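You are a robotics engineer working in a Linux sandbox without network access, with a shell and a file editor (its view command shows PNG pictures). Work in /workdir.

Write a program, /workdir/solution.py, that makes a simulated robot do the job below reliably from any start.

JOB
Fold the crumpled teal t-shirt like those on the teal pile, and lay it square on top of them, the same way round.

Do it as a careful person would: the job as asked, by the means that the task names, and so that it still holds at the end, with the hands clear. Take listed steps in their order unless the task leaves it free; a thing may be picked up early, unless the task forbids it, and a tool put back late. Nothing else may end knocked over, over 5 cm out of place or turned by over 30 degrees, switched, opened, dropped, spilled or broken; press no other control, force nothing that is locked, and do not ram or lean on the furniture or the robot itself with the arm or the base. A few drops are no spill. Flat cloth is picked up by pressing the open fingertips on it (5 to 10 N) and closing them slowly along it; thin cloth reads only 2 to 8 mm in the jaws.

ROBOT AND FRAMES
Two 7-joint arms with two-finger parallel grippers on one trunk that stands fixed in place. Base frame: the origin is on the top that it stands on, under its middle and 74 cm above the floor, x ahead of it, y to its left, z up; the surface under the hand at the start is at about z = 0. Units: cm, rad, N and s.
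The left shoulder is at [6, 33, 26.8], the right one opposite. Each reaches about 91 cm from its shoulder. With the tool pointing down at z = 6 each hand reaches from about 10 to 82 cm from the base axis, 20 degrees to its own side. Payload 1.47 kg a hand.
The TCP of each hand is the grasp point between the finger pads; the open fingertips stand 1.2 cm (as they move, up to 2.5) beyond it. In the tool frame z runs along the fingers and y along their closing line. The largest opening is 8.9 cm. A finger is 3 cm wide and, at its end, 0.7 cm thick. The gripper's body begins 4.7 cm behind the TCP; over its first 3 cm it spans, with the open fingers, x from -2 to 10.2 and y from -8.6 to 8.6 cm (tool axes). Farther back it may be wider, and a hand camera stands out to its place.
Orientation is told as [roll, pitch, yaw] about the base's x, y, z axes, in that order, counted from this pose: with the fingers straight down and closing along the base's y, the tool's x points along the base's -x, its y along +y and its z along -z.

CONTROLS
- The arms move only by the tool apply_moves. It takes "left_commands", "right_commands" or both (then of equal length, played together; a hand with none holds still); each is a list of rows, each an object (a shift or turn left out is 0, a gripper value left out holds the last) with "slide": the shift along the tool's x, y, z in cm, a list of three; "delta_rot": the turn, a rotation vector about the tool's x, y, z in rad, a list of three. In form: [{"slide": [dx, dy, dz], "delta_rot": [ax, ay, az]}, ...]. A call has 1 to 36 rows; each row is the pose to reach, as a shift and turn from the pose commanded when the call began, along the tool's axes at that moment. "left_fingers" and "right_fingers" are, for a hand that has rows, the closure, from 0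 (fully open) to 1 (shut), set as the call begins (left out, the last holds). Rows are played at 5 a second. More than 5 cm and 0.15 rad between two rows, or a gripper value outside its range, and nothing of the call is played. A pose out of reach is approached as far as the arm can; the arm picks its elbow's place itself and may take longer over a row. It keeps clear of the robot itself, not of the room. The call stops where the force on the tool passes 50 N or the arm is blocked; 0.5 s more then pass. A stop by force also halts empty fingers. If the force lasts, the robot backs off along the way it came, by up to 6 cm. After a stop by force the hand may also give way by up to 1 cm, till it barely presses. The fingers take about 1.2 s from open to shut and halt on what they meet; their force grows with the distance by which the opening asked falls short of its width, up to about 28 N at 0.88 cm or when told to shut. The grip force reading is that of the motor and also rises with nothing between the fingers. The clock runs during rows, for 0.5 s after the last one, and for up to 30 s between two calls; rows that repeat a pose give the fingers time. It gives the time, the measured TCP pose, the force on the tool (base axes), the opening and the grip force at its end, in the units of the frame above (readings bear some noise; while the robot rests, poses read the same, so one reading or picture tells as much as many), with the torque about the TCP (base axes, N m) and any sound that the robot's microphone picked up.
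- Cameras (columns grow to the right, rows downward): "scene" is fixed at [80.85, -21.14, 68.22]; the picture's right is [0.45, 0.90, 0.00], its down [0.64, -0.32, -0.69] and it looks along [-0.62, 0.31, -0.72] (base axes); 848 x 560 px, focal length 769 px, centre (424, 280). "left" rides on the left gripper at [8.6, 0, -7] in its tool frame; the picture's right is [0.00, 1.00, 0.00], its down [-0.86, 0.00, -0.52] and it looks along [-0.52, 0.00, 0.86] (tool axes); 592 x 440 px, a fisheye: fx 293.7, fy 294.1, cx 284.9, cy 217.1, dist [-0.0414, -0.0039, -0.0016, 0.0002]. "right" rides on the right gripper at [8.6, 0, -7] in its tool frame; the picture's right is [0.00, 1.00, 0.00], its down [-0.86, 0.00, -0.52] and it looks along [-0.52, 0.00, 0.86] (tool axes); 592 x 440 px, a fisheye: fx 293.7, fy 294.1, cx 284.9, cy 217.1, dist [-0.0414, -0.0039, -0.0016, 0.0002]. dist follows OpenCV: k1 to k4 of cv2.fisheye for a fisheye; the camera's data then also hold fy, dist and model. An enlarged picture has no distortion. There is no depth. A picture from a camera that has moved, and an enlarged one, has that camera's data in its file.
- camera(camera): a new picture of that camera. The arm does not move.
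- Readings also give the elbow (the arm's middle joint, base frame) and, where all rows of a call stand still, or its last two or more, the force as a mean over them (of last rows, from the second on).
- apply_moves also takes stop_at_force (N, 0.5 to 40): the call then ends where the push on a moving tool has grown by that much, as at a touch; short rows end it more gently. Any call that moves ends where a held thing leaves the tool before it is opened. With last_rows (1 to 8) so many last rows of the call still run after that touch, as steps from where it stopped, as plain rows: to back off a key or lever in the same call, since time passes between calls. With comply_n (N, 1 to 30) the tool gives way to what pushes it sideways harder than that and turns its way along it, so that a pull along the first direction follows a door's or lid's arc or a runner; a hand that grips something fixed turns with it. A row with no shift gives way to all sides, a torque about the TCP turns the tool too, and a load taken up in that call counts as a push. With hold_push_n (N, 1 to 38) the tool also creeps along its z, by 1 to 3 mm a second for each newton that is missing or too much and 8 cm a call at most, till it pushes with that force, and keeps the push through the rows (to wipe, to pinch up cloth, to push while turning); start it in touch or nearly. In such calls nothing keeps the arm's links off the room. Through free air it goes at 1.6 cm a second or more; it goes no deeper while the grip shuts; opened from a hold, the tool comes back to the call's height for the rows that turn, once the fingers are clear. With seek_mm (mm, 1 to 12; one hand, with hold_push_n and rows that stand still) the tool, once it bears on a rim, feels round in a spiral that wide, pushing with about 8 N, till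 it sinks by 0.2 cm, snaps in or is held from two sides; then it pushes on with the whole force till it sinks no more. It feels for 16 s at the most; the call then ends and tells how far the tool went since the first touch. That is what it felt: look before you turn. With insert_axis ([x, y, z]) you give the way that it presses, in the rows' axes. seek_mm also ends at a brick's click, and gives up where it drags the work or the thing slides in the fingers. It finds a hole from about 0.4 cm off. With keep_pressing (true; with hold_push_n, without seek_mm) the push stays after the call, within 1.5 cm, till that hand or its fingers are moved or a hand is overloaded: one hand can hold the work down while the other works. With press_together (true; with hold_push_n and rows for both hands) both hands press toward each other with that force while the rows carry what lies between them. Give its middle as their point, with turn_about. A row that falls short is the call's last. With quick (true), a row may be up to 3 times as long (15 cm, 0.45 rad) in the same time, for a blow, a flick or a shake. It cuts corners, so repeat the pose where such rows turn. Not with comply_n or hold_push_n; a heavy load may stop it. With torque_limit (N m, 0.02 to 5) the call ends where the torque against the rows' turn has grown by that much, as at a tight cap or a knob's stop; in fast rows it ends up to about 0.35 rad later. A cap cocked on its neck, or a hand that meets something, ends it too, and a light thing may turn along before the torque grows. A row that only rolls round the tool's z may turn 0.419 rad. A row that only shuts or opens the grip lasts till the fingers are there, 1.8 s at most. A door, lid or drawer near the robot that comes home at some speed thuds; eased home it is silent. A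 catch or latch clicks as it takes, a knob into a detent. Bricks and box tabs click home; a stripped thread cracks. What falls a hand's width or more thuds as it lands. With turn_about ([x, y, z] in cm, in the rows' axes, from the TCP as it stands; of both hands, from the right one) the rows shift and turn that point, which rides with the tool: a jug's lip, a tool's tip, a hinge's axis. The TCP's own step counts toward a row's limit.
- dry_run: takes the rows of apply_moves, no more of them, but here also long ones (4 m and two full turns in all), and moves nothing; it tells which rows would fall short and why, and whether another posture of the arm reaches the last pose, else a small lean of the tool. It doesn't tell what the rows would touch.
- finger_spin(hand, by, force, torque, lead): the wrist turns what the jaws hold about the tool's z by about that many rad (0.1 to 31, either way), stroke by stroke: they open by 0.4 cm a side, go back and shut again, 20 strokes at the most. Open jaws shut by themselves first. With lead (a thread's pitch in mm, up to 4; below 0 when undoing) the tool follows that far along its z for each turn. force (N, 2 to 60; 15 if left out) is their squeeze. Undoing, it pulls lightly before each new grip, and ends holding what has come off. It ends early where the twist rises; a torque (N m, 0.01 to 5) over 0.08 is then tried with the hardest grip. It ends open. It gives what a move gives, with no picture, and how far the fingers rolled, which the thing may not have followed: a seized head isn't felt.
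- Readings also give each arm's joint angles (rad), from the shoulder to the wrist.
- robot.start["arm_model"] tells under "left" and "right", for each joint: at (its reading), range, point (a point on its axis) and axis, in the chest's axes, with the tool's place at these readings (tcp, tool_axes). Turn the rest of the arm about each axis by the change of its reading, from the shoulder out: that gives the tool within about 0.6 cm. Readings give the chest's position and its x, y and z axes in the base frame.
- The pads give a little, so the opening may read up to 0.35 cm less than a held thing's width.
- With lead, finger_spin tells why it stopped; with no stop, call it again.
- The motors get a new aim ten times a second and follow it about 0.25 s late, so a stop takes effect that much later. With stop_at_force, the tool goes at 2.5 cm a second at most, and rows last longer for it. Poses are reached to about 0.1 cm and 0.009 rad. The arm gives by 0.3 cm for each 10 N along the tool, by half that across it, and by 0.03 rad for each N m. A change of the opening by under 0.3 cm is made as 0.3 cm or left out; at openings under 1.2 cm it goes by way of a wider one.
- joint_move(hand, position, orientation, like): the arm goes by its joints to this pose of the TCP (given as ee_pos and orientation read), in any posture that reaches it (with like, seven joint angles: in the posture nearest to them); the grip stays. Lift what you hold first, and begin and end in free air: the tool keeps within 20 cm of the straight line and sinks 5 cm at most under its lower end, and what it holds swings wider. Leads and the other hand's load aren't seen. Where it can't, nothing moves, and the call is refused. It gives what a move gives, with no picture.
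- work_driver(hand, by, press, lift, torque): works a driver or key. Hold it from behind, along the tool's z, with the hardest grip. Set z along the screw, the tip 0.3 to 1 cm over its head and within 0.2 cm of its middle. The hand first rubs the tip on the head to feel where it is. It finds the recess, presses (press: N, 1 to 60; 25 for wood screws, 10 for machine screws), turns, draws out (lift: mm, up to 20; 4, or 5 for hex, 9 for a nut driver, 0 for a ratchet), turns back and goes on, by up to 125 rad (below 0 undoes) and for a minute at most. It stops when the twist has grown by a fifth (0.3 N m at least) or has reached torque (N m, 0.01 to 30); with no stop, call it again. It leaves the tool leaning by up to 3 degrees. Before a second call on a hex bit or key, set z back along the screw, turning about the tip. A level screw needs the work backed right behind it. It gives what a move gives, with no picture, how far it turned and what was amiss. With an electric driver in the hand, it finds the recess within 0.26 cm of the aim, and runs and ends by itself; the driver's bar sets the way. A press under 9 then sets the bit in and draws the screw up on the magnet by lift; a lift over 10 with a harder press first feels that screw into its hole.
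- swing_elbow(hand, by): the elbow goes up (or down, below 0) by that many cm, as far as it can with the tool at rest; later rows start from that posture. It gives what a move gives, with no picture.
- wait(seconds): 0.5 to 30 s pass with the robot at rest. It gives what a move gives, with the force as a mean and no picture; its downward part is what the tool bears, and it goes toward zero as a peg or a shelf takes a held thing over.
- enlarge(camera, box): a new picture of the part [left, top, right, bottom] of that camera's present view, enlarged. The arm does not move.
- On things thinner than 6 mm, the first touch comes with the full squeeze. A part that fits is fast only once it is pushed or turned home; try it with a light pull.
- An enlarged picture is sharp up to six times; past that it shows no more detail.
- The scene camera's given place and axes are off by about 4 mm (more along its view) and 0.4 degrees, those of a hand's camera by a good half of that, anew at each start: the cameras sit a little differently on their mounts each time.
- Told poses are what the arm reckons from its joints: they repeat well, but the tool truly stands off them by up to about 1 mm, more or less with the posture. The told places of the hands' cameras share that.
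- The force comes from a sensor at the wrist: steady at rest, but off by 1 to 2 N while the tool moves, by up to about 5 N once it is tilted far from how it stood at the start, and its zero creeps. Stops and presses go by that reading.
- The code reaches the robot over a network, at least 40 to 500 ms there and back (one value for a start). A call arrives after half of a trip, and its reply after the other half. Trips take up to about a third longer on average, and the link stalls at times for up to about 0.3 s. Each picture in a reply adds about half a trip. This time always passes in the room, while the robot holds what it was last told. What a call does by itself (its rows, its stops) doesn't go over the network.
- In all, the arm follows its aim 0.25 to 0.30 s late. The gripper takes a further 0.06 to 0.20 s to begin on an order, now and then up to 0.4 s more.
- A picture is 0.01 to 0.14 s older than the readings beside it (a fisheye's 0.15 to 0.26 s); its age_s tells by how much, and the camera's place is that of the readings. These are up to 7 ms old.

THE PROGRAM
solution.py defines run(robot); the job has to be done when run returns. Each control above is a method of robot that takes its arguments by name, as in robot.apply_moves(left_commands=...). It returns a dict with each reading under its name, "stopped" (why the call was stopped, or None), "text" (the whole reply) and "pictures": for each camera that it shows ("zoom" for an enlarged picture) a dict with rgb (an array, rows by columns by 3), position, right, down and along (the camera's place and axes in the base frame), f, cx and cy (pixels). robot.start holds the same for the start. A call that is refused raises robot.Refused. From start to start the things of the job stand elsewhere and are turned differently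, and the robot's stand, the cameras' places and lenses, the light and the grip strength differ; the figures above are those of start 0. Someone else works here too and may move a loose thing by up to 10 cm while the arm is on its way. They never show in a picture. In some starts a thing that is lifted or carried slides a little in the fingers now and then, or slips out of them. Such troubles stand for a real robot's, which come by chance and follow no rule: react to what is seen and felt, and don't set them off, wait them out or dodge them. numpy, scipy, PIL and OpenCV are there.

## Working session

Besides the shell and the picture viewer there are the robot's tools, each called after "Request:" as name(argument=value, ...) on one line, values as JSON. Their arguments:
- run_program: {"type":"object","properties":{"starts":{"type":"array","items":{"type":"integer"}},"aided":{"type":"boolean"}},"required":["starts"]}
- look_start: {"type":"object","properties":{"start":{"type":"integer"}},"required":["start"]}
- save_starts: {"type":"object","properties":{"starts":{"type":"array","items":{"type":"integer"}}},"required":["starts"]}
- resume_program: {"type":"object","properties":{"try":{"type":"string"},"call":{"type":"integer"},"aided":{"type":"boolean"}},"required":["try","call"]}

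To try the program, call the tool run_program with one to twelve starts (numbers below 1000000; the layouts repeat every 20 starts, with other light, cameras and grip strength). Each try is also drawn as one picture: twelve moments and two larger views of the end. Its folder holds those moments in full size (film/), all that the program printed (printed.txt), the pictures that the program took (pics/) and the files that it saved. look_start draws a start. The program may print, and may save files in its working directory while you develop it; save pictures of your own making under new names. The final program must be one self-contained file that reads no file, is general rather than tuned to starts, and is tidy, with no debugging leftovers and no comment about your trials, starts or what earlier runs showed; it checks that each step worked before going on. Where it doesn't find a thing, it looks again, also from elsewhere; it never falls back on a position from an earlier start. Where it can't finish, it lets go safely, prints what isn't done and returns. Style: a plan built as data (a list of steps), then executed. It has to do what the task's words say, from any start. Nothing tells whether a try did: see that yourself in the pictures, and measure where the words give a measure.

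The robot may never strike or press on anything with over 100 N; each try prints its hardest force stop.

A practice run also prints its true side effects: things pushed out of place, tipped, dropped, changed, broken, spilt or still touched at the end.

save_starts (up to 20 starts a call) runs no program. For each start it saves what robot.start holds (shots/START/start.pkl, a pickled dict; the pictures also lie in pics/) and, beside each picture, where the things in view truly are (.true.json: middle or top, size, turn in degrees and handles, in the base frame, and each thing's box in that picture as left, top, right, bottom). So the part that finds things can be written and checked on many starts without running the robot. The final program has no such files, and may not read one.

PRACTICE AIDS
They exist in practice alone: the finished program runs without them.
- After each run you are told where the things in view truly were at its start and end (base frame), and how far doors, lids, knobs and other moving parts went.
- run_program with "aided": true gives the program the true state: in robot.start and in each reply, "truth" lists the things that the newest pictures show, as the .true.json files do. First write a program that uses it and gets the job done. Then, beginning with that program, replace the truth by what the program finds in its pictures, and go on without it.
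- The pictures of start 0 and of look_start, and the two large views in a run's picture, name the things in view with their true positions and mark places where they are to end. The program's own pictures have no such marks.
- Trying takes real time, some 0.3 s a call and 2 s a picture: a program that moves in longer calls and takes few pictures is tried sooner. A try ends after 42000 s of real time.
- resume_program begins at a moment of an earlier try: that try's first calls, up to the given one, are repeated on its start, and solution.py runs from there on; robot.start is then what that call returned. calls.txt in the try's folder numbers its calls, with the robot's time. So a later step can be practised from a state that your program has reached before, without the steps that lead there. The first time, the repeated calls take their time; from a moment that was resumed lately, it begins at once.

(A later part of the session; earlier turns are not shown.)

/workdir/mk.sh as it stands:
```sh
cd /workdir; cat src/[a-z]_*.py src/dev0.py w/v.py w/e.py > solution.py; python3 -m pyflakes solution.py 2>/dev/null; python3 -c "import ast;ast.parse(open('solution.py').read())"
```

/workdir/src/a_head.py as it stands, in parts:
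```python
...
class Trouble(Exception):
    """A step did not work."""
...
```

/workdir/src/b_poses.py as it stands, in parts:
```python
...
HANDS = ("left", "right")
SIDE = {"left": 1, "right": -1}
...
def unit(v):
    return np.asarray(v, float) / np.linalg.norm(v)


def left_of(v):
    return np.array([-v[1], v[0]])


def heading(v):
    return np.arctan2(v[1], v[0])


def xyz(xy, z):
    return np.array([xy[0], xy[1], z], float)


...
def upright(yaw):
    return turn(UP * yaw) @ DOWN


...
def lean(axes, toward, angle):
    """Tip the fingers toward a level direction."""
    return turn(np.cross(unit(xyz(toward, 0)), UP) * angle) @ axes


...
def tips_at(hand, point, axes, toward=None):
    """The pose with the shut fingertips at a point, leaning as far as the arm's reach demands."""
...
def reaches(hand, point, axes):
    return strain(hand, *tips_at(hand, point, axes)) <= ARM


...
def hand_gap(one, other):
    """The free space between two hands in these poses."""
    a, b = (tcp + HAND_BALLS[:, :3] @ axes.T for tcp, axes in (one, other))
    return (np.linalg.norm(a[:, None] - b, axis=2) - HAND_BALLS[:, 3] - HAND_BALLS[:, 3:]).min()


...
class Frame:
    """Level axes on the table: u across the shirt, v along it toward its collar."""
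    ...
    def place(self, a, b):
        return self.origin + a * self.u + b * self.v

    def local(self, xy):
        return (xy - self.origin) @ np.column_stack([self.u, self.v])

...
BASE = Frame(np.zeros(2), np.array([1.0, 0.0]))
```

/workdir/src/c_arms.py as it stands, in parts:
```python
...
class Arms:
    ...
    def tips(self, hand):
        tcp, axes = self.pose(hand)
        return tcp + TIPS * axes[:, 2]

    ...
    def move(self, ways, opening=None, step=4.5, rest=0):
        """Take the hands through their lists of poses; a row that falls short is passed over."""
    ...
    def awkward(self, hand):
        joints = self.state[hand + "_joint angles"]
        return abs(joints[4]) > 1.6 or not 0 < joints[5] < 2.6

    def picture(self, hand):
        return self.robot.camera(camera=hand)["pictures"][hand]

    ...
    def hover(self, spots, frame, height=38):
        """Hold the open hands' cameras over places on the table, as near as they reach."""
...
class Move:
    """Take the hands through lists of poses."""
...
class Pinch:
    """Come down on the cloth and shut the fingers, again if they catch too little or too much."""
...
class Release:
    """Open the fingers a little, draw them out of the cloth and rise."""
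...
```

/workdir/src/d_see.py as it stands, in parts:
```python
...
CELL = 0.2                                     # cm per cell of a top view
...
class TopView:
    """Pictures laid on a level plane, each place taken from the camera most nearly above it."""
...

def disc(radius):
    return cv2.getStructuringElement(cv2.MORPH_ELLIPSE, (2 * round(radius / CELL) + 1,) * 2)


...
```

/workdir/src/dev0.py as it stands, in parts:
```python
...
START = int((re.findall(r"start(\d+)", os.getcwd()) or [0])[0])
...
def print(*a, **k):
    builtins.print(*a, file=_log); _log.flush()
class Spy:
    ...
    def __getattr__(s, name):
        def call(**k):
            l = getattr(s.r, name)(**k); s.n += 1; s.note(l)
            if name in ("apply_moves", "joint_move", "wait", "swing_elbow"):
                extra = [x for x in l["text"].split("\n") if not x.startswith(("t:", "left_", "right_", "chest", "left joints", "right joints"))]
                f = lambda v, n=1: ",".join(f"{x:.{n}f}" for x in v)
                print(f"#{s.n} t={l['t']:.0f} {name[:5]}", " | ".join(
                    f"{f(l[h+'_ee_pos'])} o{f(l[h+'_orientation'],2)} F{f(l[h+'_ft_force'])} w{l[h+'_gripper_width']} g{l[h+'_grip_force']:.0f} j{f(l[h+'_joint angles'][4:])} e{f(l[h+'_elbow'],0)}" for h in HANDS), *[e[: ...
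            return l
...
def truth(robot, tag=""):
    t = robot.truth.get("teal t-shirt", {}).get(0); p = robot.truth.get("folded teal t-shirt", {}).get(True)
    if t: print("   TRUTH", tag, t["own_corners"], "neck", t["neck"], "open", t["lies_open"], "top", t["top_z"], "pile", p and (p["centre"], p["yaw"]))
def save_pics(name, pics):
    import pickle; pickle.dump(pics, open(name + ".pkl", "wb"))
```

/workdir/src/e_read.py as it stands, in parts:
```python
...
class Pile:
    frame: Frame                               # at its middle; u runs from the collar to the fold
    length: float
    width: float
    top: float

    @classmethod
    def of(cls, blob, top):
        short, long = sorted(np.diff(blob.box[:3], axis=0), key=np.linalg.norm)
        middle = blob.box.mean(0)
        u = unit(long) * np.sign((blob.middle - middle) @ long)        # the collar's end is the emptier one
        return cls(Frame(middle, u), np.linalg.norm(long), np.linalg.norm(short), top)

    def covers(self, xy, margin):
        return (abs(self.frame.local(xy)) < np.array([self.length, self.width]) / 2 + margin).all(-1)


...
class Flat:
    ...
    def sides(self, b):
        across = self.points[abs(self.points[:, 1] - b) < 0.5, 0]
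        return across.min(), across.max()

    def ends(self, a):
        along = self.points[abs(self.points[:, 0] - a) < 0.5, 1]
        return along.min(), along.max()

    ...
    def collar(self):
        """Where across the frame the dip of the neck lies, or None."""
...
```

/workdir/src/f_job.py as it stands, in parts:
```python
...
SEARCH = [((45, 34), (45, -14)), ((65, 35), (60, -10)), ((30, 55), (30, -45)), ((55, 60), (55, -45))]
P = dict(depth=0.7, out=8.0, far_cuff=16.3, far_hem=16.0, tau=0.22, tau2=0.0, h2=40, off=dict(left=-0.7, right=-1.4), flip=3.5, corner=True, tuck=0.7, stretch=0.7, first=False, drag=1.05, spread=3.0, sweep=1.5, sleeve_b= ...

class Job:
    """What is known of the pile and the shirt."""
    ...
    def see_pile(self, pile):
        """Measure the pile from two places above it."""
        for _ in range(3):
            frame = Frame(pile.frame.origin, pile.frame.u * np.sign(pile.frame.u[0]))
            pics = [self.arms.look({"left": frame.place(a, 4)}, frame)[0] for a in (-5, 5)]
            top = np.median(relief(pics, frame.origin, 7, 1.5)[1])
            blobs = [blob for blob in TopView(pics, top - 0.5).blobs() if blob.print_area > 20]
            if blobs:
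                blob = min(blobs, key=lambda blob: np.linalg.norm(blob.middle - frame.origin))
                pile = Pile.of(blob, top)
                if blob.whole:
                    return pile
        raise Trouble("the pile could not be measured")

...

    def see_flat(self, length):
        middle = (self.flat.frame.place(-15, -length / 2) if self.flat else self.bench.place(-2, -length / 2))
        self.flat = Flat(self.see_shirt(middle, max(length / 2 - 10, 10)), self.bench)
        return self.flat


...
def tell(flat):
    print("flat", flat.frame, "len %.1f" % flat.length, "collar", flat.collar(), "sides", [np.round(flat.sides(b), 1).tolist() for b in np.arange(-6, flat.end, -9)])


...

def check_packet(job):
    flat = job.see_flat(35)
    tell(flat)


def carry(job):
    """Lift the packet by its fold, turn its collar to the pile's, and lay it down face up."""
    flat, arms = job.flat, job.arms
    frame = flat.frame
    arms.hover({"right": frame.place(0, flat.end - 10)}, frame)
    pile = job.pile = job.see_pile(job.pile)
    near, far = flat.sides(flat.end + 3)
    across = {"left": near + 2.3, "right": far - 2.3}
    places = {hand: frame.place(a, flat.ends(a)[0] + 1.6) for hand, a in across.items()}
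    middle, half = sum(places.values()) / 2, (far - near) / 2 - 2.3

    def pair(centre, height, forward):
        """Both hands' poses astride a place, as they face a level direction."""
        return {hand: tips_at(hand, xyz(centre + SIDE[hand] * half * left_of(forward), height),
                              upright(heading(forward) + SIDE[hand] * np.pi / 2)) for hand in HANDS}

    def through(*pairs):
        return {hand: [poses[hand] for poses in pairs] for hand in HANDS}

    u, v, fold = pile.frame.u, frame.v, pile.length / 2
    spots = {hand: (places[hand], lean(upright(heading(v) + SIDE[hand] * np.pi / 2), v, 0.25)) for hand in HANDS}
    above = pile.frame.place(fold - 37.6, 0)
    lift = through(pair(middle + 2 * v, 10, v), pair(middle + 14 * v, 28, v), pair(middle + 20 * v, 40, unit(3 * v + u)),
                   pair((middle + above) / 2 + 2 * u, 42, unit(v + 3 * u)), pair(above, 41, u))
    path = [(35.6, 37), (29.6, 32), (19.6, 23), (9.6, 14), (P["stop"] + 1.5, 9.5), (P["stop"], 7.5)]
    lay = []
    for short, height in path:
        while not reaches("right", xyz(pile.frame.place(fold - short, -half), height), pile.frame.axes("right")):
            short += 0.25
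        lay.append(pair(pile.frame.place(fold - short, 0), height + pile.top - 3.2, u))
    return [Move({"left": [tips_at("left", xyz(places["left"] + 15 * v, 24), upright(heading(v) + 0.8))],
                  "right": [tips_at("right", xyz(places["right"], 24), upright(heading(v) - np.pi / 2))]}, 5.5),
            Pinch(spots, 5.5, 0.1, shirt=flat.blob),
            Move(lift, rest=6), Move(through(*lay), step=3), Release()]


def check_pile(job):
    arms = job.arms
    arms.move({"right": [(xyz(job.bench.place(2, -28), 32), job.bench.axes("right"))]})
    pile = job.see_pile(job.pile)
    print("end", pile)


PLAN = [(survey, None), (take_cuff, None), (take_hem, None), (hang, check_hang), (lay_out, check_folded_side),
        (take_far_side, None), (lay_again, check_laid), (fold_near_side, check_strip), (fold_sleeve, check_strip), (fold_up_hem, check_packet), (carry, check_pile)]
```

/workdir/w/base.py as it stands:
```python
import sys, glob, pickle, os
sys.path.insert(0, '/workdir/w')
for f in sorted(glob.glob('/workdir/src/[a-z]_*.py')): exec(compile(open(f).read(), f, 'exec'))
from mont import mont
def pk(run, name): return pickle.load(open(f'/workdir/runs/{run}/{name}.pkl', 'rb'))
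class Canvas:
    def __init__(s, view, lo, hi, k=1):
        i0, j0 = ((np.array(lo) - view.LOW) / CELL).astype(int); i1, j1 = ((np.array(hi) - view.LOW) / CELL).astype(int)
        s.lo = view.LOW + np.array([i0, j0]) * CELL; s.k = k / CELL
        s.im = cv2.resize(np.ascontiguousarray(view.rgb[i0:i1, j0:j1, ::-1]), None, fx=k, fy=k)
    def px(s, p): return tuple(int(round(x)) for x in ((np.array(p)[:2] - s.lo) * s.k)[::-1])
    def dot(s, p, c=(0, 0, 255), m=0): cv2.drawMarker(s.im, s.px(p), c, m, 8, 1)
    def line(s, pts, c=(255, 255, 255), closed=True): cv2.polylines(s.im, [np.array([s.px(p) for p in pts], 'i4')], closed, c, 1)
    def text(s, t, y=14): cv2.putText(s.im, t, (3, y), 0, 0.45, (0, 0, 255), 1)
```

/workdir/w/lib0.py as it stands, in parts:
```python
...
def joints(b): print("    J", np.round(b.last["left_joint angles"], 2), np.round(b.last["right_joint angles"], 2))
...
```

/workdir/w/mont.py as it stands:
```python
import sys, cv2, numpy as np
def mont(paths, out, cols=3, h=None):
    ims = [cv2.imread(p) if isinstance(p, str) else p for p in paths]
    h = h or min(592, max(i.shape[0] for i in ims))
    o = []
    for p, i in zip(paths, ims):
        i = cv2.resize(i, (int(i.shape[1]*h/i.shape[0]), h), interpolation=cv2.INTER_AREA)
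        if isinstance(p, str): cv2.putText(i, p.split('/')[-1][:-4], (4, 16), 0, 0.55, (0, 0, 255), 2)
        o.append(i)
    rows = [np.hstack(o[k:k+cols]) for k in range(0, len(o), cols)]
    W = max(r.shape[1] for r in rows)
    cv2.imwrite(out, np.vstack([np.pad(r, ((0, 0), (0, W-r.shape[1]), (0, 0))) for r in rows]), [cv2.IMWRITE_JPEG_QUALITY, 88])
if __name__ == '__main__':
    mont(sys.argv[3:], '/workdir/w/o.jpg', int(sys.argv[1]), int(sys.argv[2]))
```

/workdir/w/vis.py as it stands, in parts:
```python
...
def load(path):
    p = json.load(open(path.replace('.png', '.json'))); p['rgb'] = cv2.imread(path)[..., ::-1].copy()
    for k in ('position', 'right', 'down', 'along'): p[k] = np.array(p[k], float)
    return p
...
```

```bash
cd /workdir; cat > w/t2.py <<'E'
exec(open('/workdir/w/base.py').read())
np.set_printoptions(precision=1,suppress=True)
for half in (12,11,10):
  for out in (0,0.15,0.25):
    def pair(centre,height,forward):
        return {h: tips_at(h, xyz(centre+SIDE[h]*half*left_of(forward),height), lean(upright(heading(forward)+SIDE[h]*np.pi/2), -SIDE[h]*left_of(forward), out*(1 if h=='left' else 0))) for h in HANDS}
    u,v=BASE.u,BASE.v; m=np.array([44,-9.5]); ab=np.array([27,45.])
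    ps=[pair(m,0.5,v),pair(m+2*v,10,v),pair(m+14*v,28,v),pair(m+20*v,40,unit(3*v+u)),pair((m+ab)/2+2*u,42,unit(v+3*u)),pair(ab,41,u),pair(ab+[18,0],23,u),pair(ab+[34,0],8,u)]
    print(half,out,np.array([hand_gap(*p.values()) for p in ps]))
E
python3 w/t2.py; grep -n -B3 -A1 '== carry' runs/022_start{80,84,91}/log.txt | cut -c1-90
```

```text
12 0 [2.2 2.2 2.2 1.5 2.2 7.2 6.1 9.4]
12 0.15 [ 3.8  3.8  3.8  3.2  3.8  8.5  7.4 10.7]
12 0.25 [ 5.   5.   5.   4.4  5.   9.5  8.5 11.7]
11 0 [ 0.2  0.2  0.2 -0.3  0.2  5.5  4.7  8.2]
11 0.15 [1.8 1.8 1.8 1.4 1.8 6.8 5.9 9.5]
11 0.25 [ 3.   3.   3.   2.7  3.   7.8  7.  10.5]
10 0 [-1.8 -1.8 -1.8 -1.9 -1.7  3.9  3.1  7.2]
10 0.15 [-0.1 -0.1 -0.1 -0.2 -0.   5.   4.2  8.4]
10 0.25 [1.1 1.1 1.1 1.  1.2 6.1 5.2 9.3]
runs/022_start80/log.txt-90-#100 t=140 apply 42.4,24.7,38.0 o0.00,0.34,1.59 F-0.1,0.3,-0.2
runs/022_start80/log.txt-91-flat Frame(origin=array([59.88, 25.3 ]), u=array([ 1.  , -0.04
runs/022_start80/log.txt-92-   TRUTH  [[51.6, 19.7, 1.9], [35.4, 17.4, 2.5], [46.7, 10.3, 
runs/022_start80/log.txt:93:== carry
runs/022_start80/log.txt-94-#103 t=143 apply 42.4,24.7,38.0 o0.00,0.34,1.59 F-0.1,0.1,-0.2
--
runs/022_start84/log.txt-90-#100 t=169 apply 42.4,28.6,38.0 o0.00,0.35,1.57 F0.2,0.6,0.4 w
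runs/022_start84/log.txt-91-flat Frame(origin=array([59.35, 29.2 ]), u=array([1.  , 0.02])
runs/022_start84/log.txt-92-   TRUTH  [[52.2, 20.3, 3.8], [36.3, 15.3, 4.1], [45.7, 13.5, 
runs/022_start84/log.txt:93:== carry
runs/022_start84/log.txt-94-#103 t=172 apply 42.4,28.6,38.0 o0.00,0.35,1.57 F0.1,0.3,0.1 w
--
runs/022_start91/log.txt-88-#98 t=162 apply 42.5,23.8,38.0 o0.01,0.35,1.57 F0.2,0.2,0.3 w8
runs/022_start91/log.txt-89-flat Frame(origin=array([58.35, 25.6 ]), u=array([ 1.  , -0.03
runs/022_start91/log.txt-90-   TRUTH  [[55.3, 10.5, 4.0], [36.0, 13.1, 3.3], [48.0, 11.1, 
runs/022_start91/log.txt:91:== carry
runs/022_start91/log.txt-92-#101 t=165 apply 42.5,23.8,38.0 o0.00,0.35,1.57 F0.1,0.2,0.5 w
```

```bash
cd /workdir; sed -n 1,12p w/vis.py; cat > w/t3.py <<'E'
exec(open('/workdir/w/base.py').read())
import re
from vis import load
def label(pics,z,near):
    view=TopView(pics,z); m=view.yellow&(np.linalg.norm(view.xy-near,axis=2)<14)
    p=view.xy[cv2.morphologyEx(m.astype('u1'),cv2.MORPH_CLOSE,disc(1))>0]
    w,vv=np.linalg.eigh(np.cov(p.T)); ax=vv[:,0]*np.sign(vv[0,0])
    return p.mean(0),np.degrees(heading(ax)),np.sqrt(12*w)
for r in sorted(glob.glob('runs/02[12]_*')):
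    t=open(r+'/log.txt').read()
    if '\nend ' not in t: continue
    n,pl=map(eval,re.findall(r'neck (\[.*?\]).*pile \((\[.*?\])',t)[-1]); pl=np.array(pl[:2])
    fs=sorted(glob.glob(f'{r}/pics/*_left.png'))
    c,a,s=label([load(fs[-2])],6.3,pl); c0,a0,s0=label([load(fs[2])],3.9,pl)
    print(r[5:],'neck %.1f %.1f'%tuple(n[:2]-pl),'print %.1f %.1f yaw %.1f size %.1f %.1f'%(*(c-pl),a,*s),'| pile print %.1f %.1f yaw %.1f size %.1f %.1f'%(*(c0-pl),a0,*s0), 'est %.1f'%((c-pl)[1]-15*np.radians(a)))
E
python3 w/t3.py
```

```text
import json, numpy as np, cv2
def load(path):
    p = json.load(open(path.replace('.png', '.json'))); p['rgb'] = cv2.imread(path)[..., ::-1].copy()
    for k in ('position', 'right', 'down', 'along'): p[k] = np.array(p[k], float)
    return p
def project(p, P):
    d = np.asarray(P, float) - p['position']
    x, y, z = d @ p['right'], d @ p['down'], d @ p['along']
    if p.get('model') == 'fisheye':
        r = np.hypot(x, y) + 1e-9; th = np.arctan2(r, z); k = p['dist']
        t = th * (1 + k[0]*th**2 + k[1]*th**4 + k[2]*th**6 + k[3]*th**8)
        u = p['cx'] + p['f'] * t * x / r; v = p['cy'] + p['fy'] * t * y / r
021_start63 neck -15.8 -1.4 print -0.1 -1.0 yaw 2.0 size 4.3 14.5 | pile print 0.8 0.2 yaw 1.0 size 4.4 14.3 est -1.5
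021_start64 neck -16.1 -1.7 print -0.9 -1.7 yaw 5.2 size 4.4 14.8 | pile print 0.5 0.1 yaw 1.0 size 4.3 14.2 est -3.0
021_start68 neck -15.7 -3.3 print 0.5 -2.2 yaw 5.6 size 4.2 14.4 | pile print 0.8 0.4 yaw 1.5 size 4.4 14.3 est -3.7
021_start69 neck -16.7 -1.4 print -0.8 -1.3 yaw 0.6 size 4.2 14.6 | pile print 0.6 0.4 yaw 1.5 size 4.4 14.1 est -1.5
021_start71 neck -14.5 0.1 print 1.6 0.3 yaw 2.8 size 4.2 14.6 | pile print 1.1 0.1 yaw 1.4 size 4.4 14.3 est -0.4
021_start72 neck -19.8 -5.4 print -1.8 -6.9 yaw 20.0 size 4.0 13.9 | pile print 0.8 0.3 yaw 1.2 size 4.4 14.2 est -12.2
021_start74 neck -15.1 0.3 print 1.0 0.2 yaw 3.9 size 4.4 14.9 | pile print 1.0 -0.1 yaw 1.1 size 4.4 14.3 est -0.9
021_start75 neck -13.8 -1.0 print 1.7 -0.2 yaw 7.4 size 4.2 13.5 | pile print 0.6 0.1 yaw 1.1 size 4.4 14.3 est -2.1
021_start78 neck -16.1 -3.8 print -0.2 -2.7 yaw 6.6 size 4.2 14.7 | pile print 0.8 -0.1 yaw 1.7 size 4.4 14.3 est -4.4
022_start81 neck -13.2 1.8 print 2.5 1.7 yaw 1.3 size 4.3 14.0 | pile print 0.6 0.4 yaw 1.2 size 4.4 14.3 est 1.4
022_start86 neck -17.5 0.2 print -1.4 0.0 yaw 3.4 size 4.2 14.6 | pile print 1.0 -0.1 yaw 1.2 size 4.4 14.2 est -0.9
022_start88 neck -17.8 -0.5 print -1.5 -1.0 yaw 4.6 size 4.3 14.6 | pile print 0.4 0.2 yaw 1.6 size 4.4 14.3 est -2.2
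022_start89 neck -14.1 -4.0 print 1.6 -2.2 yaw 9.8 size 4.2 14.4 | pile print 0.8 0.2 yaw 1.6 size 4.3 14.1 est -4.8
```

```bash
cd /workdir; python3 - <<'E'
s=open('src/f_job.py').read()
a=s.index('def check_packet'); b=s.index('def check_pile')
s=s[:a]+'''def check_packet(job):
    flat = job.see_flat(35, 2)
    tell(flat)


def astride(hand, forward):
    """Tool axes for holding a fold that lies square to a level direction, with the wrists apart."""
    inward = -SIDE[hand] * left_of(forward)
    return lean(upright(heading(forward) + SIDE[hand] * np.pi / 2), inward, P["lean"][hand])


def holding_fold(half, stations):
    """Both hands' ways through (place between the hands, height, level direction faced)."""
    return {hand: [tips_at(hand, xyz(centre + SIDE[hand] * half * left_of(forward), height), astride(hand, forward))
                   for centre, height, forward in stations] for hand in HANDS}


def lift_packet(job):
    """Lift the packet by its fold and turn it to hang over the pile's collar."""
    flat, arms = job.flat, job.arms
    frame = flat.frame
    arms.hover({"right": frame.place(0, flat.end - 10)}, frame)
    pile = job.pile = job.see_pile(job.pile)
    near, far = flat.sides(flat.end + 3)
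    across = {"left": near + 2, "right": far - 2}
    places = {hand: frame.place(a, flat.ends(a)[0] + 1.5) for hand, a in across.items()}
    middle, line = sum(places.values()) / 2, places["right"] - places["left"]
    u, v = pile.frame.u, left_of(unit(line))
    job.half = np.linalg.norm(line) / 2 - P["slack"]
    job.skew = (frame.place(flat.collar(), flat.top) - middle) @ left_of(v) / flat.length
    print("skew", job.skew, "half", job.half)
    above = pile.frame.place(-pile.length / 2 - 2, 0)
    stations = [(middle + 2 * v, 10, v), (middle + 14 * v, 28, v), (middle + 20 * v, 40, unit(3 * v + u)),
                ((middle + above) / 2 + 2 * u, 42, unit(v + 3 * u)), (above, 41, u)]
    return [Move({"left": [tips_at("left", xyz(places["left"] + 15 * v, 24), upright(heading(v) + 0.8))],
                  "right": [tips_at("right", xyz(places["right"], 24), astride("right", frame.v))]}, 5.5),
            Pinch({hand: (places[hand], lean(astride(hand, frame.v), frame.v, 0.25)) for hand in HANDS}, 5.5, 0.1, shirt=flat.blob),
            Move(holding_fold(job.half, stations))]


def over_pile(job, path):
    """The hands' ways through (distance short of the pile's fold, height above its top)."""
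    pile = job.pile
    fold = pile.frame.place(pile.length / 2, 0)
    frame = Frame(fold, unit(pile.frame.u + job.skew * pile.frame.v))
    stations = []
    for short, height in path:
        while not reaches("right", xyz(frame.place(-short, -job.half), pile.top + height), astride("right", frame.u)):
            short += 0.25
        stations.append((frame.place(-short, 0), pile.top + height, frame.u))
    return holding_fold(job.half, stations)


def lower_packet(job):
    """Lay the collar's end on the pile, face up."""
    for _ in range(4):
        back = [(19.6, 22), (29.6, 31)] if job.arms.tips("left")[2] < 25 else []
        job.arms.run([Move(over_pile(job, back + [(37.5, 38)]), rest=6),
                      Move(over_pile(job, [(35.6, 33.8), (29.6, 28.8), (19.6, 19.8), (11.6, 12.6)]), step=3, rest=2)])
        off = collar_offset(job)
        if abs(off) < 0.8:
            break
        job.skew += off / 33
    return []


def collar_offset(job):
    """How far the packet's collar lies to the left of the pile's, to judge by their prints."""
    pile = job.pile
    pic = job.arms.picture("left")
    save_pics("lay%03d" % job.arms.robot.n, [pic])
    label = TopView([pic], pile.top + 2.4).label(pile.label.origin)
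    print("label", label, pile.label)
    off = pile.label.local(label.origin)[1] - 10 * (label.u @ pile.label.v)
    print("off", off)
    return off


def lay_down_packet(job):
    return [Move(over_pile(job, [(P["stop"] + 1.5, 6.3), (P["stop"], 4.3)]), step=3), Release()]


'''+s[b:]
s=s.replace("(carry, check_pile)]","(lift_packet, None), (lower_packet, None), (lay_down_packet, check_pile)]")
s=s.replace("def see_flat(self, length):","def see_flat(self, length, z=0.6):").replace("max(length / 2 - 10, 10)), self.bench)","max(length / 2 - 10, 10), z), self.bench)")
s=s.replace("tau=0.22,","tau=0.3, lean=dict(left=0.15, right=0.35), slack=0.0,")
s=s.replace('''            blobs = [blob for blob in TopView(pics, top - 0.5).blobs() if blob.print_area > 20]''','''            view = TopView(pics, top - 0.5)
            blobs = [blob for blob in view.blobs() if blob.print_area > 20]''')
s=s.replace('''                pile = Pile.of(blob, top)
''','''                pile = Pile.of(blob, top)
                pile.label = view.label(pile.frame.origin, pile.frame.u)
''')
s=s.replace(".label(pile.label.origin)",".label(pile.label.origin, pile.label.u)")
open('src/f_job.py','w').write(s)

s=open('src/d_see.py').read()
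s=s.replace('''

def disc(radius):''','''
    def label(self, near, forward):
        """The frame of the oblong print near a place, with u across it."""
        yellow = self.yellow & (np.linalg.norm(self.xy - near, axis=2) < 15)
        points = self.xy[cv2.morphologyEx(yellow.astype("u1"), cv2.MORPH_CLOSE, disc(1)) > 0]
        if len(points) * CELL ** 2 < 20:
            raise Trouble("the print does not show")
        across = np.linalg.eigh(np.cov(points.T))[1][:, 0]
        return Frame(points.mean(0), across * np.sign(across @ forward))


def disc(radius):''')
open('src/d_see.py','w').write(s)
s=open('src/e_read.py').read()
s=s.replace('''    top: float
''','''    top: float
    label: Frame = None                        # the print on top
''')
open('src/e_read.py','w').write(s)
s=open('src/dev0.py').read()
s=s.replace("l[h+'_joint angles'][4:]","l[h+'_joint angles']")
open('src/dev0.py','w').write(s)
s=open('src/c_arms.py').read()
s=s.replace("return abs(joints[4]) > 1.6 or","return abs(joints[2]) > 1.2 or abs(joints[4]) > 1.6 or")
open('src/c_arms.py','w').write(s)
E
cat > w/e.py <<'E'
LAY = {1: (42, 35), 4: (47, 50), 7: (47, 35), 8: (42, 50), 16: (42, 50), 19: (42, 50), 11: (42, 45), 12: (37, 45), 18: (47, 50)}
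def run(robot):
    np.set_printoptions(precision=2, suppress=True, legacy="1.25")
    robot = Spy(robot); job = Job(robot); vary()
    plan = PLAN[0][0]
    try:
        if robot.start["t"] > 1:
            c = np.array(LAY.get(START % 20, (47, 45)), float)
            job.pile = Pile(Frame(c, BASE.u), 35, 27.8, 3.8); job.bench = Frame(np.array([43.5, min(c[1] - 19.4, 32)]), BASE.u)
            resume(job)
        for plan, check in PLAN:
            for attempt in range(3):
                try:
                    print("==", plan.__name__); job.arms.run(plan(job)); break
                except Moved as e:
                    print("MOVED", e); job.arms.run([Release()])
            robot.camera(camera="scene")
            if check: check(job)
            truth(robot)
    except Trouble as e:
        print("TROUBLE", e); builtins.print("TROUBLE", plan.__name__, e); robot.camera(camera="scene")
E
cat > w/v.py <<'E'
def vary():
    del PLAN[:10]
    old = PLAN[0][0]
    def lift_packet(job):
        steps = old(job); w = steps.pop().ways
        job.arms.run(steps)
        for k in range(5):
            job.arms.move({h: [w[h][k]] for h in HANDS}); job.arms.robot.camera(camera="scene")
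        return []
    PLAN[0] = (lift_packet, None)
def resume(job):
    check_packet(job)
E
sh mk.sh; sed -n '97,101p' runs/022_start80/calls.txt
```

```text
97 133.9 s apply_moves
98 135.9 s apply_moves
99 136.0 s camera
100 140.2 s apply_moves
101 140.3 s camera
```

Request:
resume_program(try="runs/022_start80", call=100, aided=true)

```text
start 80: the program ran to its end; ended at 213 s after 48 calls; force stops 0; side effects: none; picture: runs/023_start80/film.png
truly, at the start (base frame, cm): teal t-shirt middle [47.2, 4.0, 2.0], its own corners (two of the hem, then the upper outer ends) [[60.3, 6.1, 0.2], [56.1, 9.0, 0.2], [55.6, 5.8, 0.5], [50.9, 10.1, 6.8]], the middle of its top edge [44.0, -20.5, 0.8], 26% lying open; folded teal t-shirt middle [47.0, 45.0, 2.9], turned 91.0 degrees; folded teal t-shirt middle [46.4, 45.7, 0.9], turned 89.0 degrees
truly, at the end (base frame, cm): teal t-shirt middle [48.8, 44.4, 5.3], its own corners (two of the hem, then the upper outer ends) [[38.8, 28.1, 1.3], [39.0, 56.2, 4.1], [39.0, 46.3, 4.0], [37.7, 38.9, 4.9]], the middle of its top edge [28.5, 43.0, 4.0], 33% lying open; folded teal t-shirt middle [47.0, 45.0, 2.9], turned 91.0 degrees; folded teal t-shirt middle [46.4, 45.7, 0.9], turned 89.0 degrees
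```

```bash
cd /workdir; grep -v '^#' runs/023_start80/log.txt | cut -c1-230; python3 w/pv.py runs/023_start80; cp w/o.jpg w/o1.jpg; python3 w/mont.py 4 320 $(ls runs/023_start80/pics/*scene.png | head -6 | tail -5) $(ls runs/023_start80/pics/*left.png | tail -3 | head -1) $(ls runs/023_start80/pics/*scene.png | tail -1) w/o1.jpg
```

```text
flat Frame(origin=array([59.48, 24.8 ]), u=array([ 1.  , -0.04])) len 34.9 collar -15.229459651620335 sides [[-26.9, -2.0], [-27.7, 0.6], [-28.3, 0.1], [-28.1, -0.1]]
== lift_packet
skew -0.03215540041274882 half 12.05268727248035
   TRUTH  [[29.3, 32.3, 11.4], [28.8, 57.8, 14.7], [26.1, 47.0, 14.8], [24.7, 40.9, 15.5]] neck [24.8, 45.2, 6.6] open 0.08 top 43.9 pile ([47.0, 45.0, 2.9], 91.0)
== lower_packet
label Frame(origin=array([39.54, 47.59]), u=array([ 1.  , -0.07])) Frame(origin=array([47.76, 44.93]), u=array([1.  , 0.02]))
off 3.722945642098461
label Frame(origin=array([39.87, 44.35]), u=array([1.  , 0.06])) Frame(origin=array([47.76, 44.93]), u=array([1.  , 0.02]))
off -0.8298022243055009
label Frame(origin=array([39.64, 45.18]), u=array([1.  , 0.02])) Frame(origin=array([47.76, 44.93]), u=array([1.  , 0.02]))
off 0.37221928955584305
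   TRUTH  [[37.8, 28.8, 0.3], [37.7, 56.1, 4.1], [37.3, 46.3, 4.0], [35.1, 39.0, 4.2]] neck [27.4, 44.1, 0.3] open 0.26 top 19.2 pile ([47.0, 45.0, 2.9], 91.0)
== lay_down_packet
end Pile(frame=Frame(origin=array([47.5 , 44.27]), u=array([1.  , 0.06])), length=37.836545021077605, width=31.75853506074794, top=5.4, label=Frame(origin=array([44.76, 43.05]), u=array([1.  , 0.09])))
   TRUTH  [[38.8, 28.1, 1.3], [39.0, 56.2, 4.1], [39.0, 46.3, 4.0], [37.7, 38.9, 4.9]] neck [28.5, 43.0, 4.0] open 0.33 top 8.9 pile ([47.0, 45.0, 2.9], 91.0)
```

View /workdir/w/o.jpg

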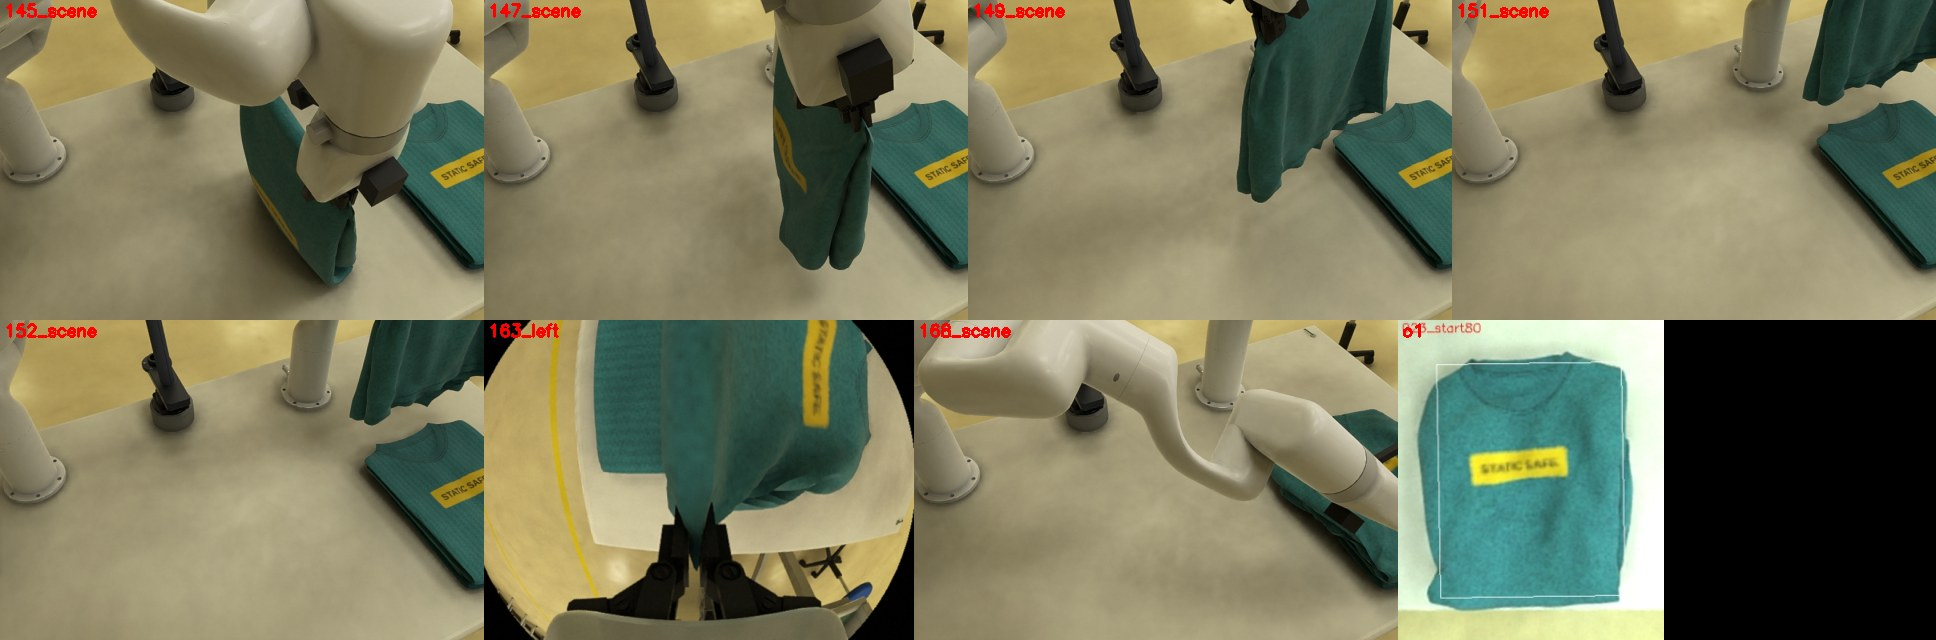

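```bash
cd /workdir; python3 - <<'E'
s=open('src/f_job.py').read()
s=s.replace("[(35.6, 33.8), (29.6, 28.8), (19.6, 19.8), (11.6, 12.6)]","[(34, 33.8), (26.5, 28.8), (15, 19.8), (7, 12.6)]")
s=s.replace("[(19.6, 22), (29.6, 31)]","[(17, 21), (29, 31)]").replace("[(37.5, 38)]","[(36, 38)]")
s=s.replace('''    pic = job.arms.picture("left")
    save_pics("lay%03d" % job.arms.robot.n, [pic])
    label = TopView([pic],''','''    pics = [job.arms.picture(hand) for hand in HANDS]
    save_pics("lay%03d" % job.arms.robot.n, pics)
    truth(job.arms.robot)
    label = TopView(pics,''')
s=s.replace('[(P["stop"] + 1.5, 6.3), (P["stop"], 4.3)]','[(P["stop"] + 0.7, 7), (P["stop"], 4.3)]')
s=s.replace("-pile.length / 2 - 2, 0)","-pile.length / 2 - 1, 0)")
open('src/f_job.py','w').write(s)
E
cat > w/v.py <<'E'
def vary():
    del PLAN[:10]
def resume(job):
    check_packet(job)
E
cat > w/ly.py <<'E'
exec(open('/workdir/w/base.py').read())
ims=[]
for r in sys.argv[1:]:
    for f in sorted(glob.glob(f'{r}/lay*.pkl'))[-2:]:
        ps=pickle.load(open(f,'rb')); m=np.mean([p['position'][:2] for p in ps],0)
        c=Canvas(TopView(ps,6),m-[38,28],m+[14,28],1.3); c.text(r[5:]+f[-7:-4]); ims.append(c.im)
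mont(ims,'/workdir/w/o.jpg',5,330)
E
sh mk.sh
```

```text
(no output)
```

Request:
resume_program(try="runs/022_start80", call=100, aided=true)

```text
start 80: the program ran to its end; ended at 201 s after 38 calls; force stops 0; side effects: none; picture: runs/024_start80/film.png
truly, at the start (base frame, cm): teal t-shirt middle [47.2, 4.0, 2.0], its own corners (two of the hem, then the upper outer ends) [[60.3, 6.1, 0.2], [56.1, 9.0, 0.2], [55.6, 5.8, 0.5], [50.9, 10.1, 6.8]], the middle of its top edge [44.0, -20.5, 0.8], 26% lying open; folded teal t-shirt middle [47.0, 45.0, 2.9], turned 91.0 degrees; folded teal t-shirt middle [46.4, 45.7, 0.9], turned 89.0 degrees
truly, at the end (base frame, cm): teal t-shirt middle [49.6, 44.7, 5.2], its own corners (two of the hem, then the upper outer ends) [[39.6, 29.3, 3.1], [40.8, 57.0, 4.2], [39.0, 48.2, 4.0], [38.8, 40.6, 4.5]], the middle of its top edge [28.6, 43.6, 4.0], 34% lying open; folded teal t-shirt middle [47.0, 45.0, 2.9], turned 91.0 degrees; folded teal t-shirt middle [46.4, 45.7, 0.9], turned 89.0 degrees
```

```bash
cd /workdir; grep -v '^#' runs/024_start80/log.txt | cut -c1-200 | tail -12; grep '^#' runs/024_start80/log.txt | tail -9 | head -5| cut -c1-250; python3 w/pv.py h runs/024_start80; cp w/o.jpg w/o1.jpg; python3 w/ly.py runs/024_start80; cp w/o.jpg w/o2.jpg; python3 w/mont.py 2 400 w/o1.jpg w/o2.jpg $(ls runs/024_start80/pics/*right.png | tail -1) $(ls runs/024_start80/pics/*scene.png | tail -1)
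```

```text
   TRUTH  [[29.1, 31.5, 11.5], [29.4, 57.1, 14.3], [25.9, 46.6, 14.8], [24.8, 42.0, 15.7]] neck [23.9, 44.9, 6.6] open 0.08 top 43.6 pile ([47.0, 45.0, 2.9], 91.0)
== lower_packet
   TRUTH  [[37.0, 32.9, 5.0], [41.5, 57.9, 4.2], [40.3, 47.8, 4.0], [38.3, 43.5, 4.6]] neck [27.7, 46.8, 2.9] open 0.28 top 18.9 pile ([47.0, 45.0, 2.9], 91.0)
label Frame(origin=array([42.68, 45.63]), u=array([ 0.99, -0.12])) Frame(origin=array([47.77, 44.93]), u=array([1.  , 0.02]))
off 2.1503607623236354
   TRUTH  [[39.3, 29.4, 3.3], [40.4, 56.6, 4.2], [38.7, 48.1, 4.0], [38.7, 40.6, 4.4]] neck [27.8, 43.9, 3.3] open 0.29 top 19.0 pile ([47.0, 45.0, 2.9], 91.0)
label Frame(origin=array([43.27, 43.85]), u=array([ 1.  , -0.02])) Frame(origin=array([47.77, 44.93]), u=array([1.  , 0.02]))
off -0.6102202106861392
   TRUTH  [[39.3, 29.4, 3.3], [40.4, 56.6, 4.2], [38.7, 48.1, 4.0], [38.7, 40.6, 4.4]] neck [27.8, 43.9, 3.3] open 0.29 top 19.0 pile ([47.0, 45.0, 2.9], 91.0)
== lay_down_packet
end Pile(frame=Frame(origin=array([47.76, 44.63]), u=array([1.  , 0.05])), length=38.11131791339488, width=32.05633639977987, top=5.4, label=Frame(origin=array([44.84, 43.67]), u=array([1.  , 0.07])))
   TRUTH  [[39.6, 29.3, 3.1], [40.8, 57.0, 4.2], [39.0, 48.2, 4.0], [38.8, 40.6, 4.5]] neck [28.6, 43.6, 4.0] open 0.34 top 9.1 pile ([47.0, 45.0, 2.9], 91.0)
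#24 t=183 apply 57.6,57.1,18.4 o0.00,0.15,1.60 F-0.1,-0.5,-0.5 w0.61 g21 j1.7,-1.1,-1.6,1.5,-0.9,1.5,-1.5 e15,58,41 | 58.0,31.1,18.0 o0.30,0.62,-1.39 F0.5,0.8,-0.7 w0.34 g28 j0.8,1.0,0.1,1.0,0.3,0.6,-1.0 e25,-13,38
#28 t=186 apply 61.0,57.2,10.2 o0.00,0.15,1.61 F-0.2,-0.9,0.3 w0.61 g21 j1.9,-1.2,-1.8,1.5,-1.0,1.4,-1.4 e18,58,37 | 61.2,31.0,9.5 o0.45,0.70,-1.31 F0.1,0.5,-0.2 w0.34 g28 j0.7,1.2,0.3,0.9,0.3,0.3,-1.2 e27,-13,33
#29 t=188 apply 61.0,57.3,10.2 o0.00,0.15,1.61 F0.1,-0.3,-0.2 w3.12 g0 j1.9,-1.2,-1.8,1.5,-1.0,1.4,-1.5 e18,58,37 | 61.2,31.0,9.5 o0.46,0.70,-1.30 F0.7,-0.6,-0.5 w3.04 g0 j0.7,1.2,0.3,0.9,0.3,0.3,-1.2 e27,-13,33
#30 t=190 apply 61.0,58.0,22.1 o0.00,0.15,1.61 F0.0,0.0,-0.3 w3.12 g0 j1.9,-1.1,-1.7,1.3,-0.9,1.6,-1.5 e19,56,41 | 60.0,28.4,20.1 o0.45,0.70,-1.30 F0.6,-0.3,-0.3 w3.04 g0 j0.7,0.9,0.2,1.2,0.4,0.4,-1.2 e25,-16,42
#32 t=192 apply 61.0,57.9,22.1 o0.00,0.15,1.61 F0.2,0.1,-0.2 w3.12 g0 j1.9,-1.1,-1.7,1.3,-0.9,1.6,-1.5 e19,56,41 | 45.5,-2.4,32.0 o0.00,0.01,-1.57 F0.5,0.2,-0.5 w3.04 g0 j0.6,0.1,0.0,1.7,0.0,1.4,-0.9 e12,-29,56
```

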